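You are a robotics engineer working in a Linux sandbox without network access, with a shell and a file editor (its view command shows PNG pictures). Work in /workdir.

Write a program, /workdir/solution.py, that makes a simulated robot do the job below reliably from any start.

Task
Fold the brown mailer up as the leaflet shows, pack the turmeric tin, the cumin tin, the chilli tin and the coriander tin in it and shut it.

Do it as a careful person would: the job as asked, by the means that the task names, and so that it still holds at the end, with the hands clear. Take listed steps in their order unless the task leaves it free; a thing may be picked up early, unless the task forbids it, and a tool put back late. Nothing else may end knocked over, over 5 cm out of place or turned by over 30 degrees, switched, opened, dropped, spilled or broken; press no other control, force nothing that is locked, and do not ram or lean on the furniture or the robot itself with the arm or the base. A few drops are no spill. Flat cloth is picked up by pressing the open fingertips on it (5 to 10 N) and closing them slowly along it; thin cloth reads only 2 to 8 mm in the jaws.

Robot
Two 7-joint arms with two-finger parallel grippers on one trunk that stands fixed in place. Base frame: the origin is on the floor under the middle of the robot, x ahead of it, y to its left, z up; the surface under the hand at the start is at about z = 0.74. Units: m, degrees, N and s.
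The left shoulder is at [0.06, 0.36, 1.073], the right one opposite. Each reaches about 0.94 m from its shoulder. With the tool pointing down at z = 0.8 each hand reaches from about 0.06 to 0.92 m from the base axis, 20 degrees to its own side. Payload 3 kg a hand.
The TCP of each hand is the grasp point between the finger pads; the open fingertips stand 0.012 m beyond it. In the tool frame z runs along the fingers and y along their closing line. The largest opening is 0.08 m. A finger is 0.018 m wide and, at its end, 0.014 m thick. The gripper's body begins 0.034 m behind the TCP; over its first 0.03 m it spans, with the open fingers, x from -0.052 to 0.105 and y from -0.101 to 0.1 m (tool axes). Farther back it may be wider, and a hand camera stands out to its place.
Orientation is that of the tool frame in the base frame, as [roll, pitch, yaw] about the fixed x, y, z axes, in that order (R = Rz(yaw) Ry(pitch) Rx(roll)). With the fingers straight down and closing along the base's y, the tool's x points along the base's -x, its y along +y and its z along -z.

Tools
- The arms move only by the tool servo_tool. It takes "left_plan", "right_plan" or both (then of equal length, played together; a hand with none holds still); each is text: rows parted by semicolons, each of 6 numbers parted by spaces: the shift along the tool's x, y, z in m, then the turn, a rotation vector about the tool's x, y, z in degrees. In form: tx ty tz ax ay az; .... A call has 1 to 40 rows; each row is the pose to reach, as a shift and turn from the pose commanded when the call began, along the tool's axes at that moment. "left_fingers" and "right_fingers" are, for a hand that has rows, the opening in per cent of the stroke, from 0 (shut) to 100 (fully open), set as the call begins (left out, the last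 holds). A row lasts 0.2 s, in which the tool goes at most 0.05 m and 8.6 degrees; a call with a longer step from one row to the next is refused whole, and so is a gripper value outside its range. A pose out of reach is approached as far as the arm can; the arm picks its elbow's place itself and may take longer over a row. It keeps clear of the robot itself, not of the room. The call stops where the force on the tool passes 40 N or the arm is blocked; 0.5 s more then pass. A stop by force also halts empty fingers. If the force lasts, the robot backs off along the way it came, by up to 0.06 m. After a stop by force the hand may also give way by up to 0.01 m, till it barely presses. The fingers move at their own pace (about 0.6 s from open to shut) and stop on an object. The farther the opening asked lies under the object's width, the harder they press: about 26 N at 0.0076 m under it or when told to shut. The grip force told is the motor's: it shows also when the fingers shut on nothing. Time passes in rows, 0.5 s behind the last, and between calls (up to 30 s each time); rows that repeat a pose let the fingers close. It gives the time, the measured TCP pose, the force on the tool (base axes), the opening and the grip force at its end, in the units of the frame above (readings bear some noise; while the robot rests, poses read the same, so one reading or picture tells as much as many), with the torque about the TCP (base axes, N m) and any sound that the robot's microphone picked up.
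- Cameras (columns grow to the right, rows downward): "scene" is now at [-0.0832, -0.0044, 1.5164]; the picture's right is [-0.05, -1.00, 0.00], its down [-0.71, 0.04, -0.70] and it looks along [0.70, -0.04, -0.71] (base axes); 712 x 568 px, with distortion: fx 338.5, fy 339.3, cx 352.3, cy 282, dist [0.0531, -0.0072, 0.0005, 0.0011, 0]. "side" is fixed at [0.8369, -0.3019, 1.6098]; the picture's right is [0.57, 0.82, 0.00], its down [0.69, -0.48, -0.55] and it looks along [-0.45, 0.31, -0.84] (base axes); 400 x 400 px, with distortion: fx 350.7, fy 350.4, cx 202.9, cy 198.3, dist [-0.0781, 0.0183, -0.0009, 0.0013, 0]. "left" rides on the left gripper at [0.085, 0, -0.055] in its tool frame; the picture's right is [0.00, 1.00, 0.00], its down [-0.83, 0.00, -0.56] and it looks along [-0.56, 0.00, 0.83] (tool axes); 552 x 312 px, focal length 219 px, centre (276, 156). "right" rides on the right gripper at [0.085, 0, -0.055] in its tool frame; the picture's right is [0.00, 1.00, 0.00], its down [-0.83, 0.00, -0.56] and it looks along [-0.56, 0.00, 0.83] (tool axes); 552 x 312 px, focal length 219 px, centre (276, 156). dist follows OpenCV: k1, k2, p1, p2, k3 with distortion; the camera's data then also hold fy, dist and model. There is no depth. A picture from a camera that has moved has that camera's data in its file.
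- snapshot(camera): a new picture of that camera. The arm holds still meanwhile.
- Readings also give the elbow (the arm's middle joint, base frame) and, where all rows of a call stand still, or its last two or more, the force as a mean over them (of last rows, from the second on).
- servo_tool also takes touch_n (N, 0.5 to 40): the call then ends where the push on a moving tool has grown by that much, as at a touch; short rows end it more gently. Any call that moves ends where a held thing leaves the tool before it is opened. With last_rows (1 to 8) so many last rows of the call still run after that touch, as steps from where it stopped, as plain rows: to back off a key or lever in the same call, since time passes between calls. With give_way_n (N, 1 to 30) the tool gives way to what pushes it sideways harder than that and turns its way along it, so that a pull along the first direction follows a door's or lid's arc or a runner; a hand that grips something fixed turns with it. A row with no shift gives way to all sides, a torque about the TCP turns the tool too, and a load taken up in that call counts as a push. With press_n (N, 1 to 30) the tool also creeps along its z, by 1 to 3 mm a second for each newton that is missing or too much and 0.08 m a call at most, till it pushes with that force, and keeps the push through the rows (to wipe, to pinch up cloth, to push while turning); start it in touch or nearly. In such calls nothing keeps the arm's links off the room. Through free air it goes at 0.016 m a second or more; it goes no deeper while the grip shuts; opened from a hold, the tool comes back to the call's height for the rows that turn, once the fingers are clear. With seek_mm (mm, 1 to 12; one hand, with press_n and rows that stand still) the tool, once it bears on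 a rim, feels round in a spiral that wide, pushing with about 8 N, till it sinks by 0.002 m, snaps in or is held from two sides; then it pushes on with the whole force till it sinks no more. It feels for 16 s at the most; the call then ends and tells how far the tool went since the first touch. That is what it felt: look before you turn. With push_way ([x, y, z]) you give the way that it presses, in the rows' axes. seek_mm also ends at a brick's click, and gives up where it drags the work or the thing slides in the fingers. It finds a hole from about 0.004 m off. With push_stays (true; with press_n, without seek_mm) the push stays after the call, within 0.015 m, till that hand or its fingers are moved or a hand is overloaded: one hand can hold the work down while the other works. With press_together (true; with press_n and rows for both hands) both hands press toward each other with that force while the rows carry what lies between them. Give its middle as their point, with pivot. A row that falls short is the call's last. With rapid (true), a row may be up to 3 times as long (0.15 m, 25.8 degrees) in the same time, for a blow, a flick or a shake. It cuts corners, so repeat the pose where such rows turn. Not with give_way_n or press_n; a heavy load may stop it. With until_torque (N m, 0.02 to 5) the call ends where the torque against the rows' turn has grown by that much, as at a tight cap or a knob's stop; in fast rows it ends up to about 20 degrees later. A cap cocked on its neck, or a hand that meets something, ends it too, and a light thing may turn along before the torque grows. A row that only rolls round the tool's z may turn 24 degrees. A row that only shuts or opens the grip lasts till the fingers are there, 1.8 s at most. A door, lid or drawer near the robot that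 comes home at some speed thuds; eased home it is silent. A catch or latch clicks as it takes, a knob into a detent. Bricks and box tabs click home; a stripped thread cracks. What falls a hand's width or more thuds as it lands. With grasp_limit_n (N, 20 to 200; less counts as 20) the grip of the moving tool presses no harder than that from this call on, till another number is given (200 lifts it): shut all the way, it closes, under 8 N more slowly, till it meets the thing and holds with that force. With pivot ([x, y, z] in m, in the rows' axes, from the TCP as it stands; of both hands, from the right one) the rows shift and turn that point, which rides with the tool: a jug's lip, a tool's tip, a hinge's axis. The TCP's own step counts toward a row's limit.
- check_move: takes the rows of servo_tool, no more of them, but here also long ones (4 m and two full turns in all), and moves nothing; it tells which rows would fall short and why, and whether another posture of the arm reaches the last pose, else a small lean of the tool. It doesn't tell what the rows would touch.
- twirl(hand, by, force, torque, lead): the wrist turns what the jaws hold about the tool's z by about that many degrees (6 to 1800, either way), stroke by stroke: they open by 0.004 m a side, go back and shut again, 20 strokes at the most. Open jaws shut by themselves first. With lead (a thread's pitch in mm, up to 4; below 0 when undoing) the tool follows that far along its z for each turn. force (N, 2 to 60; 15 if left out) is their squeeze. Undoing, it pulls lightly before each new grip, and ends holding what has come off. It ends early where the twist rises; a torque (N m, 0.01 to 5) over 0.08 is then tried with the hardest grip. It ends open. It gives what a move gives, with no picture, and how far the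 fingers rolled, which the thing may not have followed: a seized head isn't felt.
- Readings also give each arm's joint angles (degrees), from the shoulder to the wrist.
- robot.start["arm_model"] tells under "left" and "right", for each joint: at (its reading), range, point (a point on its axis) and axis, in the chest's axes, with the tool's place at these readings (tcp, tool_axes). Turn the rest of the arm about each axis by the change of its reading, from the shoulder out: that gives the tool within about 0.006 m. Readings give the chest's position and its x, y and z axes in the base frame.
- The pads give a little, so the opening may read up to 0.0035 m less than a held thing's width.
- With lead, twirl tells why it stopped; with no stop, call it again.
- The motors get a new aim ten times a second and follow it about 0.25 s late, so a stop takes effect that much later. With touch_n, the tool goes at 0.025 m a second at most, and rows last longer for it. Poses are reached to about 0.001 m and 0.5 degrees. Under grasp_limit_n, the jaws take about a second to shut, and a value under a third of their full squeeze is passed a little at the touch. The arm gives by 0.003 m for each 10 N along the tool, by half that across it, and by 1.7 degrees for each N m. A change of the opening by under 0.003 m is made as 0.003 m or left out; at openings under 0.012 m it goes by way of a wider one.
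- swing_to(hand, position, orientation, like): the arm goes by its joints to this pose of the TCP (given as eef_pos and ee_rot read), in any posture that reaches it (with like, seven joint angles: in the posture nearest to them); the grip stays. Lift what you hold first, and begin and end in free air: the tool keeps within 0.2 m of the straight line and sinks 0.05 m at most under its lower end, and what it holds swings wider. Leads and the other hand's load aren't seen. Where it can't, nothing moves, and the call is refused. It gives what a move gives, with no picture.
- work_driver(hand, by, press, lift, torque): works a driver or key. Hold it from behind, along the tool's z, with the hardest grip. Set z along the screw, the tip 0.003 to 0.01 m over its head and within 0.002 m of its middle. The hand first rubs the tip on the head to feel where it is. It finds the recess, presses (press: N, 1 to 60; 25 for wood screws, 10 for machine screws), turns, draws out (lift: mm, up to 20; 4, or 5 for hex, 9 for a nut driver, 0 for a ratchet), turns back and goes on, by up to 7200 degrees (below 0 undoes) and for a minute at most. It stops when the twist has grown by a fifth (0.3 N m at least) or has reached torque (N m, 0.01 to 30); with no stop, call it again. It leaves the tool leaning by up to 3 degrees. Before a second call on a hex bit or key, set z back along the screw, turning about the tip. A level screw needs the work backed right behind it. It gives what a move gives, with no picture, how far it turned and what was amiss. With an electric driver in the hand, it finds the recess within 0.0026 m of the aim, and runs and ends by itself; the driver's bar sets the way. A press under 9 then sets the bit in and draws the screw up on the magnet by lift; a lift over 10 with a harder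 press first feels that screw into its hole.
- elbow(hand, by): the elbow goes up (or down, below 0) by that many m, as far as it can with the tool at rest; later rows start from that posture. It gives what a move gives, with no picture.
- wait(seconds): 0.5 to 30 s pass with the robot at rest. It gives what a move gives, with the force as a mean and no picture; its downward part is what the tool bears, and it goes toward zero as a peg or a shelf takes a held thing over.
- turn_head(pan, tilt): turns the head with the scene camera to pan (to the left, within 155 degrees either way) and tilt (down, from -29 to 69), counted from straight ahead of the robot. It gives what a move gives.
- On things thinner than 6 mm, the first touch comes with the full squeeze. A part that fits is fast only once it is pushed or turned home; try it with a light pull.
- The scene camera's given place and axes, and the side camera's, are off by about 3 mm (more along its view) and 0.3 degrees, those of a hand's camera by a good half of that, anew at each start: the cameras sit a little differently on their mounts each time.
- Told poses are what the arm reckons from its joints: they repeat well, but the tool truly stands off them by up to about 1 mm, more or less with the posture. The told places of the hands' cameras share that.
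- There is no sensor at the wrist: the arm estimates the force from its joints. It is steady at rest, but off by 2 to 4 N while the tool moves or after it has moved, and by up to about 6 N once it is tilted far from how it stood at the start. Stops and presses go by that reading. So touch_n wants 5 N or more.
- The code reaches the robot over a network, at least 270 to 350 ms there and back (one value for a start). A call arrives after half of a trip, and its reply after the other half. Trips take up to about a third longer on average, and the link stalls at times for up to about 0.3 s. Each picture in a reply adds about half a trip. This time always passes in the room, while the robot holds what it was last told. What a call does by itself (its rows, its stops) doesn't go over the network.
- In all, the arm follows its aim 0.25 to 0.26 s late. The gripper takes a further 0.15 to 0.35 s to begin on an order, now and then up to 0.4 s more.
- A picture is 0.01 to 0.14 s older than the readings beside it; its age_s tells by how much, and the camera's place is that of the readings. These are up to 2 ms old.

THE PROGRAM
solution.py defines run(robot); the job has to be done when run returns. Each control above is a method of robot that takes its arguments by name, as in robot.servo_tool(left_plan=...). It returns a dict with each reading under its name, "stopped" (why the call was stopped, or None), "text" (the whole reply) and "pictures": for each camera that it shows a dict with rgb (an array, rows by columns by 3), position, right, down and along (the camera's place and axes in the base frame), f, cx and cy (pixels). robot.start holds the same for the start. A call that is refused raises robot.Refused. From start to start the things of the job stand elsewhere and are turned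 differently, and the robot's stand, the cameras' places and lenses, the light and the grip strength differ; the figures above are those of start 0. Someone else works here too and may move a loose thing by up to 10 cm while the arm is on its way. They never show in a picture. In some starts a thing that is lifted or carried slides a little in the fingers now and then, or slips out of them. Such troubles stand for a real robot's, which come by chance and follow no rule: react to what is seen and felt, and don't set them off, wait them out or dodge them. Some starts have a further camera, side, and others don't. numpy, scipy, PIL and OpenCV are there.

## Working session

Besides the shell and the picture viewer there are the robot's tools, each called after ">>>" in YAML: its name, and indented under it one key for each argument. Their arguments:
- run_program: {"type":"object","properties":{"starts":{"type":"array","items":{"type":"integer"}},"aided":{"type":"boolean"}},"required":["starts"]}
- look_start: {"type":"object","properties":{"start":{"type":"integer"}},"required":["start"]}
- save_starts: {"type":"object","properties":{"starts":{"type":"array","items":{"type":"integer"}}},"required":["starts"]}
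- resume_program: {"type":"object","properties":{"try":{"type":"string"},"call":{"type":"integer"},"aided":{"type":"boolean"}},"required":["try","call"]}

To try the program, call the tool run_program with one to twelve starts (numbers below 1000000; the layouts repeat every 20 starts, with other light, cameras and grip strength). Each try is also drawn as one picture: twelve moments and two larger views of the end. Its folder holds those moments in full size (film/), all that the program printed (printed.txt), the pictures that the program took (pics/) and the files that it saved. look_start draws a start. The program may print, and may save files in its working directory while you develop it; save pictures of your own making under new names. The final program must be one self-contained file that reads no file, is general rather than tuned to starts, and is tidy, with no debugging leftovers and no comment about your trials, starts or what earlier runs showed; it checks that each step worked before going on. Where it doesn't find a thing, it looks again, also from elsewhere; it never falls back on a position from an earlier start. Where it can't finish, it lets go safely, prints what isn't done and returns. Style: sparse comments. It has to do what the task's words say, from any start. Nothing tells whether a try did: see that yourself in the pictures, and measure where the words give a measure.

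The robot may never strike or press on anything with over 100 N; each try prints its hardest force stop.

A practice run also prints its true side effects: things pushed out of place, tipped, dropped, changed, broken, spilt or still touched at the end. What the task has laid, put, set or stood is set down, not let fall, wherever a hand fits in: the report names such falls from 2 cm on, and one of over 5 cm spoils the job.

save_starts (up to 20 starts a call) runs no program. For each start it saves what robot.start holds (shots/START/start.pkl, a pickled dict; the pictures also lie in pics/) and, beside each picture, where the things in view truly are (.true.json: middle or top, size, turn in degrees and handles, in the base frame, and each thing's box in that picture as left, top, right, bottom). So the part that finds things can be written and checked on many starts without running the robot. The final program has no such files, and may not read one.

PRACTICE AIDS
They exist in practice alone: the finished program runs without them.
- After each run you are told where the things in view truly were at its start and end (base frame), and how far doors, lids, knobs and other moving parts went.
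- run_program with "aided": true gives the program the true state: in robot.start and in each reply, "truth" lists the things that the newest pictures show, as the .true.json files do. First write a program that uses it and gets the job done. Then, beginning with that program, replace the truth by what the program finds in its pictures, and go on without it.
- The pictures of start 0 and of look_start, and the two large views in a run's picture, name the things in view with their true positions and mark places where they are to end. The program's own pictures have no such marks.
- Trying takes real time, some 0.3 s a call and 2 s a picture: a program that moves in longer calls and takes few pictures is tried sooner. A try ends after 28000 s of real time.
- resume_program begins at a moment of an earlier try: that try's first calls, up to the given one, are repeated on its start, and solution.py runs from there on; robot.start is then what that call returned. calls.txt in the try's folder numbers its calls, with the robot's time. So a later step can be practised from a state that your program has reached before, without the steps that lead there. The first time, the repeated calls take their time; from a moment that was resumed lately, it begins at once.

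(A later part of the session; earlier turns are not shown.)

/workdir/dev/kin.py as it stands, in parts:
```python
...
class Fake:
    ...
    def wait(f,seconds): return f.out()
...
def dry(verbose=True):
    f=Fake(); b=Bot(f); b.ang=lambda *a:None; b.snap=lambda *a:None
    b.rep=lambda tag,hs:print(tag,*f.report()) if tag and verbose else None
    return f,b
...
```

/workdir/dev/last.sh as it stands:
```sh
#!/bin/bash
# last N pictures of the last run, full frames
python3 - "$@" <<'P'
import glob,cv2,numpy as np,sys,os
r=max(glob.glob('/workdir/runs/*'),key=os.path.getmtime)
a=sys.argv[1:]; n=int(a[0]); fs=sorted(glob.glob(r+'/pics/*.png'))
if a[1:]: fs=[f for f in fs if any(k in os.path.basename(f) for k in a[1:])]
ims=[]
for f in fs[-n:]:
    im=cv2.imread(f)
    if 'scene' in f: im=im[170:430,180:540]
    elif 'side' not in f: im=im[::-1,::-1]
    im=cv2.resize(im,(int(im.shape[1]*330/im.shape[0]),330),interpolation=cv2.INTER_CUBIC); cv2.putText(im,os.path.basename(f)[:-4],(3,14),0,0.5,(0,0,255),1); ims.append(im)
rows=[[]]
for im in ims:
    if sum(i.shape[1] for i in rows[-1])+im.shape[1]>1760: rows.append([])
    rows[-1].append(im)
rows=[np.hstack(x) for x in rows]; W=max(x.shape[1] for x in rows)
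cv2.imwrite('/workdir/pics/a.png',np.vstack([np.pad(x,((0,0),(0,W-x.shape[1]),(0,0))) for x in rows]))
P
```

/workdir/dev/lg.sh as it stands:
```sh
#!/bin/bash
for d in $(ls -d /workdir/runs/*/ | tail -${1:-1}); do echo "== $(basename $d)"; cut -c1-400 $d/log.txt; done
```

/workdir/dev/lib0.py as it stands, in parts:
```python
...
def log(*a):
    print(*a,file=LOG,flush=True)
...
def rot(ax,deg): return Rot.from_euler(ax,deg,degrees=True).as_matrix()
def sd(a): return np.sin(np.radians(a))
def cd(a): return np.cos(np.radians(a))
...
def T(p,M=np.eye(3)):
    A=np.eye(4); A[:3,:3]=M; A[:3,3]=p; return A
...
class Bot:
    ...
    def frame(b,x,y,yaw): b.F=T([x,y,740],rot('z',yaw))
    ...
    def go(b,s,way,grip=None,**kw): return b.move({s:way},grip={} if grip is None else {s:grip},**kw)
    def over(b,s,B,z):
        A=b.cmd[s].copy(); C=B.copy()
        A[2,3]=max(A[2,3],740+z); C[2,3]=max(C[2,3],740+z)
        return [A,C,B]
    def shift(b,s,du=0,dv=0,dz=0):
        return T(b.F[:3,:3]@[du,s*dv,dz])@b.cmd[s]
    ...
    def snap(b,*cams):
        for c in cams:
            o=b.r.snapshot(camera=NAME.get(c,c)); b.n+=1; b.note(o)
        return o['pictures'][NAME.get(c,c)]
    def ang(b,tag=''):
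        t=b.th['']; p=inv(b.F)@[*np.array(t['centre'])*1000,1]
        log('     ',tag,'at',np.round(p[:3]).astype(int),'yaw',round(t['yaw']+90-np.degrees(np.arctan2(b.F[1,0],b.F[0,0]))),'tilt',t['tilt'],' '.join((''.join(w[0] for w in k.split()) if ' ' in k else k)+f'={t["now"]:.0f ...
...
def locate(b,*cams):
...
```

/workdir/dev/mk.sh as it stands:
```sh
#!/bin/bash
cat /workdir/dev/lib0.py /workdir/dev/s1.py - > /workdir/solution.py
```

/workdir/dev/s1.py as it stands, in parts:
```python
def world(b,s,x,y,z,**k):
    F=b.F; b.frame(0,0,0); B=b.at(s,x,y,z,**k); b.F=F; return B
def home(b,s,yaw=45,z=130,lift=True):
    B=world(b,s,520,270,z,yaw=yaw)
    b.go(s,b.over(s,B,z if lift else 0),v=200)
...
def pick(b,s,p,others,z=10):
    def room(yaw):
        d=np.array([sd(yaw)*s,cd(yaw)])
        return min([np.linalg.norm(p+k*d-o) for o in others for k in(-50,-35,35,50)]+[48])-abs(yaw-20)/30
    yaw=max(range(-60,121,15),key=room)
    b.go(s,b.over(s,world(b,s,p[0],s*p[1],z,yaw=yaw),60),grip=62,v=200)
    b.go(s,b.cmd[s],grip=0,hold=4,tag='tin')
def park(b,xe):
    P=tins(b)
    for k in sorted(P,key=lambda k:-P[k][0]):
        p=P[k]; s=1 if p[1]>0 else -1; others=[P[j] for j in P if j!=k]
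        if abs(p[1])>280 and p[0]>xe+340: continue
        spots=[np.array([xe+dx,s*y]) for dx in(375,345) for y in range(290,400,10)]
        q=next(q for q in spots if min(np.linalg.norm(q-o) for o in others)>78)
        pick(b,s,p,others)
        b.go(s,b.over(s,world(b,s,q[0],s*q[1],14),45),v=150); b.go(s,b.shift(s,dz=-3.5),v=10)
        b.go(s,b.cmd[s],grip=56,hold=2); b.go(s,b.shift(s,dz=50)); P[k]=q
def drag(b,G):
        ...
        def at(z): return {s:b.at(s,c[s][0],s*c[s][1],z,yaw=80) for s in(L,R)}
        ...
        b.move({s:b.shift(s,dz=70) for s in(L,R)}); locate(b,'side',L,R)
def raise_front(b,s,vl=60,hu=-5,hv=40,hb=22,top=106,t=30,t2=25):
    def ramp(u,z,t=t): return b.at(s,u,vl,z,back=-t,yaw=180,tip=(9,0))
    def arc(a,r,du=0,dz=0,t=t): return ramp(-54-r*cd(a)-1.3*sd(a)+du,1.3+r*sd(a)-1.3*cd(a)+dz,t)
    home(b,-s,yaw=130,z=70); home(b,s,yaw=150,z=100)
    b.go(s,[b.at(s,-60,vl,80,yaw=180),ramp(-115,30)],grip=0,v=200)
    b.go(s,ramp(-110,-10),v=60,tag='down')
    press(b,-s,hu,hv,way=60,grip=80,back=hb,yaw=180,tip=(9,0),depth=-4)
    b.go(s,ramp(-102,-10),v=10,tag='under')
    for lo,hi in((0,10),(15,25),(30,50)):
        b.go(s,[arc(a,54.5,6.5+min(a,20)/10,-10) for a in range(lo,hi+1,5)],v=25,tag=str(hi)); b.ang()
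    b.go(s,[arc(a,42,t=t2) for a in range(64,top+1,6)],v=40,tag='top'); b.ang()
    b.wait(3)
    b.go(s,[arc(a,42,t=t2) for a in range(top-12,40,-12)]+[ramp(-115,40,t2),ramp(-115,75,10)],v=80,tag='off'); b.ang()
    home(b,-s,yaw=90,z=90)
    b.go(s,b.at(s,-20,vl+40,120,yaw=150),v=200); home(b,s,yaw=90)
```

```bash
cd /workdir
python3 - <<'E'
s=open('dev/s1.py').read()
s=s.replace("hu=-5,hv=40,hb=22,top=106,t=30,t2=25","hu=10,hv=40,hb=22,top=136,t=30,t2=30").replace("    b.wait(3)\n","    b.wait(30)\n")
s=s.replace("""    b.go(s,b.over(s,world(b,s,p[0],s*p[1],z,yaw=yaw),60),grip=62,v=200)
""","""    b.go(s,b.over(s,world(b,s,p[0],s*p[1],34,yaw=yaw),60),grip=62,v=200)
    b.go(s,b.shift(s,dz=z-34),v=18)
""")
s=s.replace("b.go(s,b.over(s,world(b,s,q[0],s*q[1],14),45),v=150); b.go(s,b.shift(s,dz=-3.5),v=10)","b.go(s,b.shift(s,dz=35),v=80); b.go(s,world(b,s,q[0],s*q[1],45),v=150); b.go(s,b.shift(s,dz=-31),v=40); b.go(s,b.shift(s,dz=-3.5),v=10)")
s+='''def take_front(b,s,v,lean=10):
    B=b.at(s,-58,v,38,yaw=90)
    b.go(s,b.over(s,B,85),grip=50,v=150)
    b.go(s,b.cmd[s],grip=0,hold=4,tag='take'); b.ang()
    b.F=b.F@T([-4,0,0])
def tipped(b,s,v,a,lift=0): return b.at(s,-54-37*sd(a),v,1+37*cd(a)+lift,back=-a,yaw=90)
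def lid_arc(b,s,a,r,v,t,du=0,dz=0):
    return b.at(s,54+r*cd(a)+1.3*sd(a)+du,v,1.3+r*sd(a)-1.3*cd(a)+dz,back=t,tip=(9,0))
def raise_back(b,xe):
    take_front(b,L,30)
    b.frame(xe+105,0,0)
    b.go(L,b.at(L,-54,30,38.5,yaw=90),v=50,tag='moved'); b.ang()
    for a in (10,18,26):
        b.go(L,tipped(b,L,30,a),tag=f'tip{a}',hold=2,w=15); b.snap('side'); b.ang(); log(b.th.get('tuck flap',{}).get('centre'))
'''
open('dev/s1.py','w').write(s)
E
cat > /tmp/d.py <<'E'
import sys; sys.path.insert(0,'dev')
from kin import *
exec(open('dev/s1.py').read())
for xe in (230,310,390):
    f,b=dry(xe!=310); b.frame(xe+88,60,-3)
    raise_front(b,R); raise_back(b,xe); print(f.q)
E
python3 /tmp/d.py
```

```text
down arms (145, 'bulge', 'knob') stand 9 joint (17, 4, 'r') table (9, 'box')
press arms (65, 'body', 'cam') stand 158 joint (25, 4, 'l') table (17, 'cam')
under arms (62, 'bulge', 'l6') stand 9 joint (29, 4, 'r') table (9, 'box')
10 arms (61, 'bulge', 'l6') stand 9 joint (28, 4, 'r') table (9, 'box')
25 arms (60, 'bulge', 'l6') stand 23 joint (27, 4, 'r') table (23, 'box')
50 arms (56, 'bulge', 'l6') stand 36 joint (26, 4, 'r') table (36, 'box')
top arms (23, 'box', 'body') stand 55 joint (25, 4, 'r') table (50, 'box')
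off arms (31, 'box', 'body') stand 52 joint (17, 4, 'r') table (52, 'box')
take arms (39, 'body', 'cam') stand 87 joint (7, 4, 'l') table (57, 'cam')
moved arms (183, 'l6top', 'bulge') stand 87 joint (10, 4, 'l') table (83, 'body')
tip10 arms (190, 'l6top', 'bulge') stand 72 joint (18, 4, 'l') table (68, 'body')
None
tip18 arms (223, 'l6top', 'bulge') stand 55 joint (20, 4, 'l') table (53, 'body')
None
tip26 arms (248, 'l6', 'bulge') stand 38 joint (22, 4, 'l') table (37, 'body')
None
{1: array([ 89.3,  17.3, -30.4, 151.4, -87.8,  13.9,  57.1]), -1: array([ 18.8,   6. ,  -7.5, 143.6,   1.6,  30.4, -80. ])}
None
None
None
{1: array([109.9,  34.7, -57.1, 152. , -44.3,  -8.4,  16.2]), -1: array([ 19.8,   6.1,  -8.5, 143.6,   1.8,  30.4, -80.2])}
down arms (78, 'bulge', 'knob') stand 118 joint (28, 4, 'l') table (9, 'box')
press arms (65, 'body', 'cam') stand 309 joint (31, 4, 'l') table (17, 'cam')
under arms (64, 'body', 'cam') stand 120 joint (40, 4, 'r') table (9, 'box')
10 arms (64, 'body', 'cam') stand 125 joint (40, 4, 'r') table (9, 'box')
25 arms (66, 'body', 'cam') stand 132 joint (38, 4, 'r') table (23, 'box')
50 arms (59, 'bulge', 'cam') stand 142 joint (38, 4, 'r') table (36, 'box')
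top arms (23, 'box', 'body') stand 164 joint (38, 4, 'r') table (50, 'box')
off arms (31, 'box', 'body') stand 134 joint (29, 4, 'r') table (52, 'box')
take arms (39, 'body', 'cam') stand 192 joint (26, 4, 'l') table (57, 'cam')
moved arms (147, 'l6top', 'bulge') stand 195 joint (30, 4, 'l') table (83, 'body')
tip10 arms (146, 'l6top', 'bulge') stand 187 joint (33, 4, 'l') table (68, 'body')
None
tip18 arms (152, 'l6top', 'bulge') stand 171 joint (31, 4, 'l') table (53, 'body')
None
tip26 arms (165, 'l6top', 'bulge') stand 156 joint (25, 6, 'l') table (37, 'body')
None
{1: array([ 92.4,  34.9, -46.5, 145.8, -25.8,  -8.1,  -9. ]), -1: array([ 20. ,   6.1,  -8.7, 143.6,   1.8,  30.4, -80.2])}
```

```bash
cd /workdir; dev/mk.sh <<'E'
def main(b):
    home(b,L); home(b,R)
    locate(b,'scene','side')
    xe=382 if b.F[0,3]>500 else 234
    park(b,xe)
    drag(b,T([xe+108.5-20,60,740],rot('z',-3)))
    raise_front(b,R)
    locate(b,'side',L)
    raise_back(b,xe)
E
```

```text
(no output)
```

>>> run_program:
  starts: [8]
  aided: true

```text
start 8: the program ran to its end; ended at 179 s after 79 calls; force stops 0; side effects: kit front is still touched; picture: runs/022_start8/film.png
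truly, at the start (base frame, m): brown mailer middle [0.36, -0.059, 0.741], turned -74.0 degrees; turmeric tin middle [0.498, 0.28, 0.753], turned 157.0 degrees; brown mailer inside top [0.363, -0.058, 0.743], turned -74.0 degrees; cumin tin middle [0.472, 0.191, 0.753], turned 104.0 degrees; chilli tin middle [0.506, -0.215, 0.753], turned -12.0 degrees; coriander tin middle [0.645, -0.335, 0.753], turned -128.0 degrees; brown mailer left lid wing middle [0.488, 0.083, 0.741], turned to 0.0 degrees (shut 90.0, open 0.0); brown mailer left back ear middle [0.406, 0.072, 0.741], turned to 0.0 degrees (shut 90.0, open 0.0); brown mailer tuck flap middle [0.589, 0.005, 0.741], turned to -0.0 degrees (shut 90.0, open 0.0); brown mailer right inner wall middle [0.409, -0.235, 0.741], turned to 0.0 degrees (shut 90.0, open 0.0); leaflet middle [0.735, -0.014, 0.887], turned -89.0 degrees; brown mailer lid middle [0.515, -0.016, 0.741], turned to -0.0 degrees (shut 90.0, open 0.0); brown mailer left inner wall middle [0.311, 0.116, 0.741], turned to 0.0 degrees (shut 90.0, open 0.0); brown mailer right wall top middle [0.401, -0.205, 0.741], turned to 0.0 degrees (shut 90.0, open 0.0); brown mailer left wall top middle [0.319, 0.087, 0.741], turned to 0.0 degrees (shut 90.0, open 0.0); brown mailer right back ear middle [0.467, -0.147, 0.741], turned to 0.0 degrees (shut 90.0, open 0.0)
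truly, at the end (base frame, m): brown mailer middle [0.339, 0.001, 0.742], turned -90.0 degrees; turmeric tin middle [0.609, 0.29, 0.753], turned -158.0 degrees; brown mailer inside top [0.343, 0.001, 0.743], turned -90.0 degrees; cumin tin middle [0.555, 0.193, 0.753], turned 108.0 degrees; chilli tin middle [0.58, -0.289, 0.753], turned -27.0 degrees; coriander tin middle [0.645, -0.335, 0.753], turned -128.0 degrees; brown mailer front wall middle [0.273, 0.001, 0.766], turned to 63.6 degrees (shut 90.0, open 0.0); brown mailer left front ear middle [0.273, 0.114, 0.765], turned to 0.0 degrees (shut 90.0, open 0.0); brown mailer left outer wall middle [0.339, 0.122, 0.742], turned to 0.1 degrees (shut 90.0, open 0.0); brown mailer right front ear middle [0.274, -0.113, 0.765], turned to 0.0 degrees (shut 90.0, open 0.0); brown mailer left wall top middle [0.338, 0.153, 0.742], turned to 0.1 degrees (shut 90.0, open 0.0); brown mailer back wall middle [0.421, 0.001, 0.742], turned to -0.0 degrees (shut 90.0, open 0.0); brown mailer right outer wall middle [0.34, -0.12, 0.742], turned to 0.1 degrees (shut 90.0, open 0.0); brown mailer left inner wall middle [0.338, 0.183, 0.742], turned to -0.0 degrees (shut 90.0, open 0.0); brown mailer left back ear middle [0.419, 0.115, 0.742], turned to 0.1 degrees (shut 90.0, open 0.0); brown mailer right wall top middle [0.34, -0.151, 0.742], turned to 0.1 degrees (shut 90.0, open 0.0)
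truly, parts that move: brown mailer left lid wing turns from 90 (shut) to 0 (open) degrees: 0 at the start, 0 to 0 on the way, 0 at the end; brown mailer left back ear turns from 90 (shut) to 0 (open) degrees: 0 at the start, 0 to 0.1 on the way, 0.1 at the end; brown mailer tuck flap turns from 90 (shut) to 0 (open) degrees: -0 at the start, -0 to -0 on the way, 0 at the end; brown mailer right inner wall turns from 90 (shut) to 0 (open) degrees: 0 at the start, 0 to 0 on the way, -0 at the end; brown mailer lid turns from 90 (shut) to 0 (open) degrees: -0 at the start, -0 to -0 on the way, 0 at the end; brown mailer left inner wall turns from 90 (shut) to 0 (open) degrees: 0 at the start, 0 to 0 on the way, -0 at the end; brown mailer right wall top turns from 90 (shut) to 0 (open) degrees: 0 at the start, 0 to 0.1 on the way, 0.1 at the end; brown mailer left wall top turns from 90 (shut) to 0 (open) degrees: 0 at the start, 0 to 0.1 on the way, 0.1 at the end
```

```bash
cd /workdir; dev/lg.sh | tail -22; dev/last.sh 3
```

```text
       at [ 2 -1  1] yaw 1 tilt 0 fw=24
[62] 50 t=114 r F[-5 -3 -1] w0.0  
       at [ 2 -1  1] yaw 1 tilt 0 fw=49
[63] top t=117 r F[-3 -3  4] w0.0  
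       at [ 2 -1  1] yaw 1 tilt 0 fw=132
[65] off t=152 r F[ 2 -1  0] w0.0  
       at [ 3 -1  1] yaw 1 tilt 0 fw=79
frame 321.1 70.1 -4.3
       at [0 0 2] yaw 0 tilt 0 
[72] take t=169 l F[-1  1  6] w2.6  
       at [-4  0  2] yaw 0 tilt 0 fw=90
[73] moved t=171 l F[-1  2  4] w2.6  
       at [0 0 2] yaw 0 tilt 0 fw=90
[74] tip10 t=173 l F[-5  9 24] w2.6  
       at [0 0 2] yaw 0 tilt 0 fw=80
[0.558, 0.053, 0.741]
[76] tip18 t=176 l F[0 1 4] w2.6  
       at [0 0 2] yaw 0 tilt 0 fw=72
[0.558, 0.053, 0.741]
[78] tip26 t=178 l F[-1  1  6] w2.6  
       at [0 1 2] yaw 0 tilt 0 fw=64
[0.558, 0.053, 0.741]
```

View /workdir/pics/a.png

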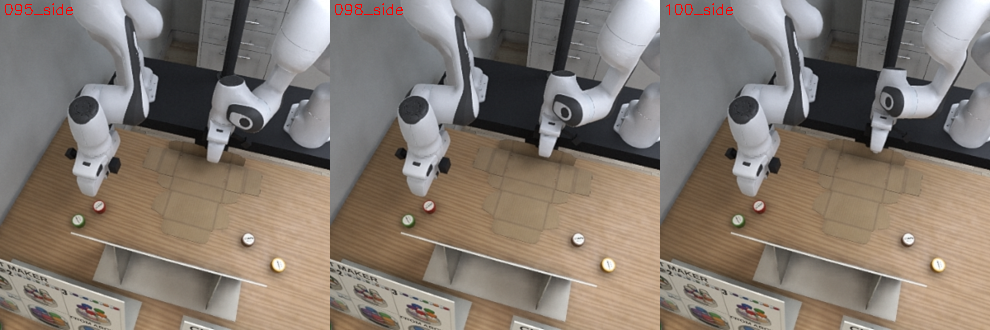

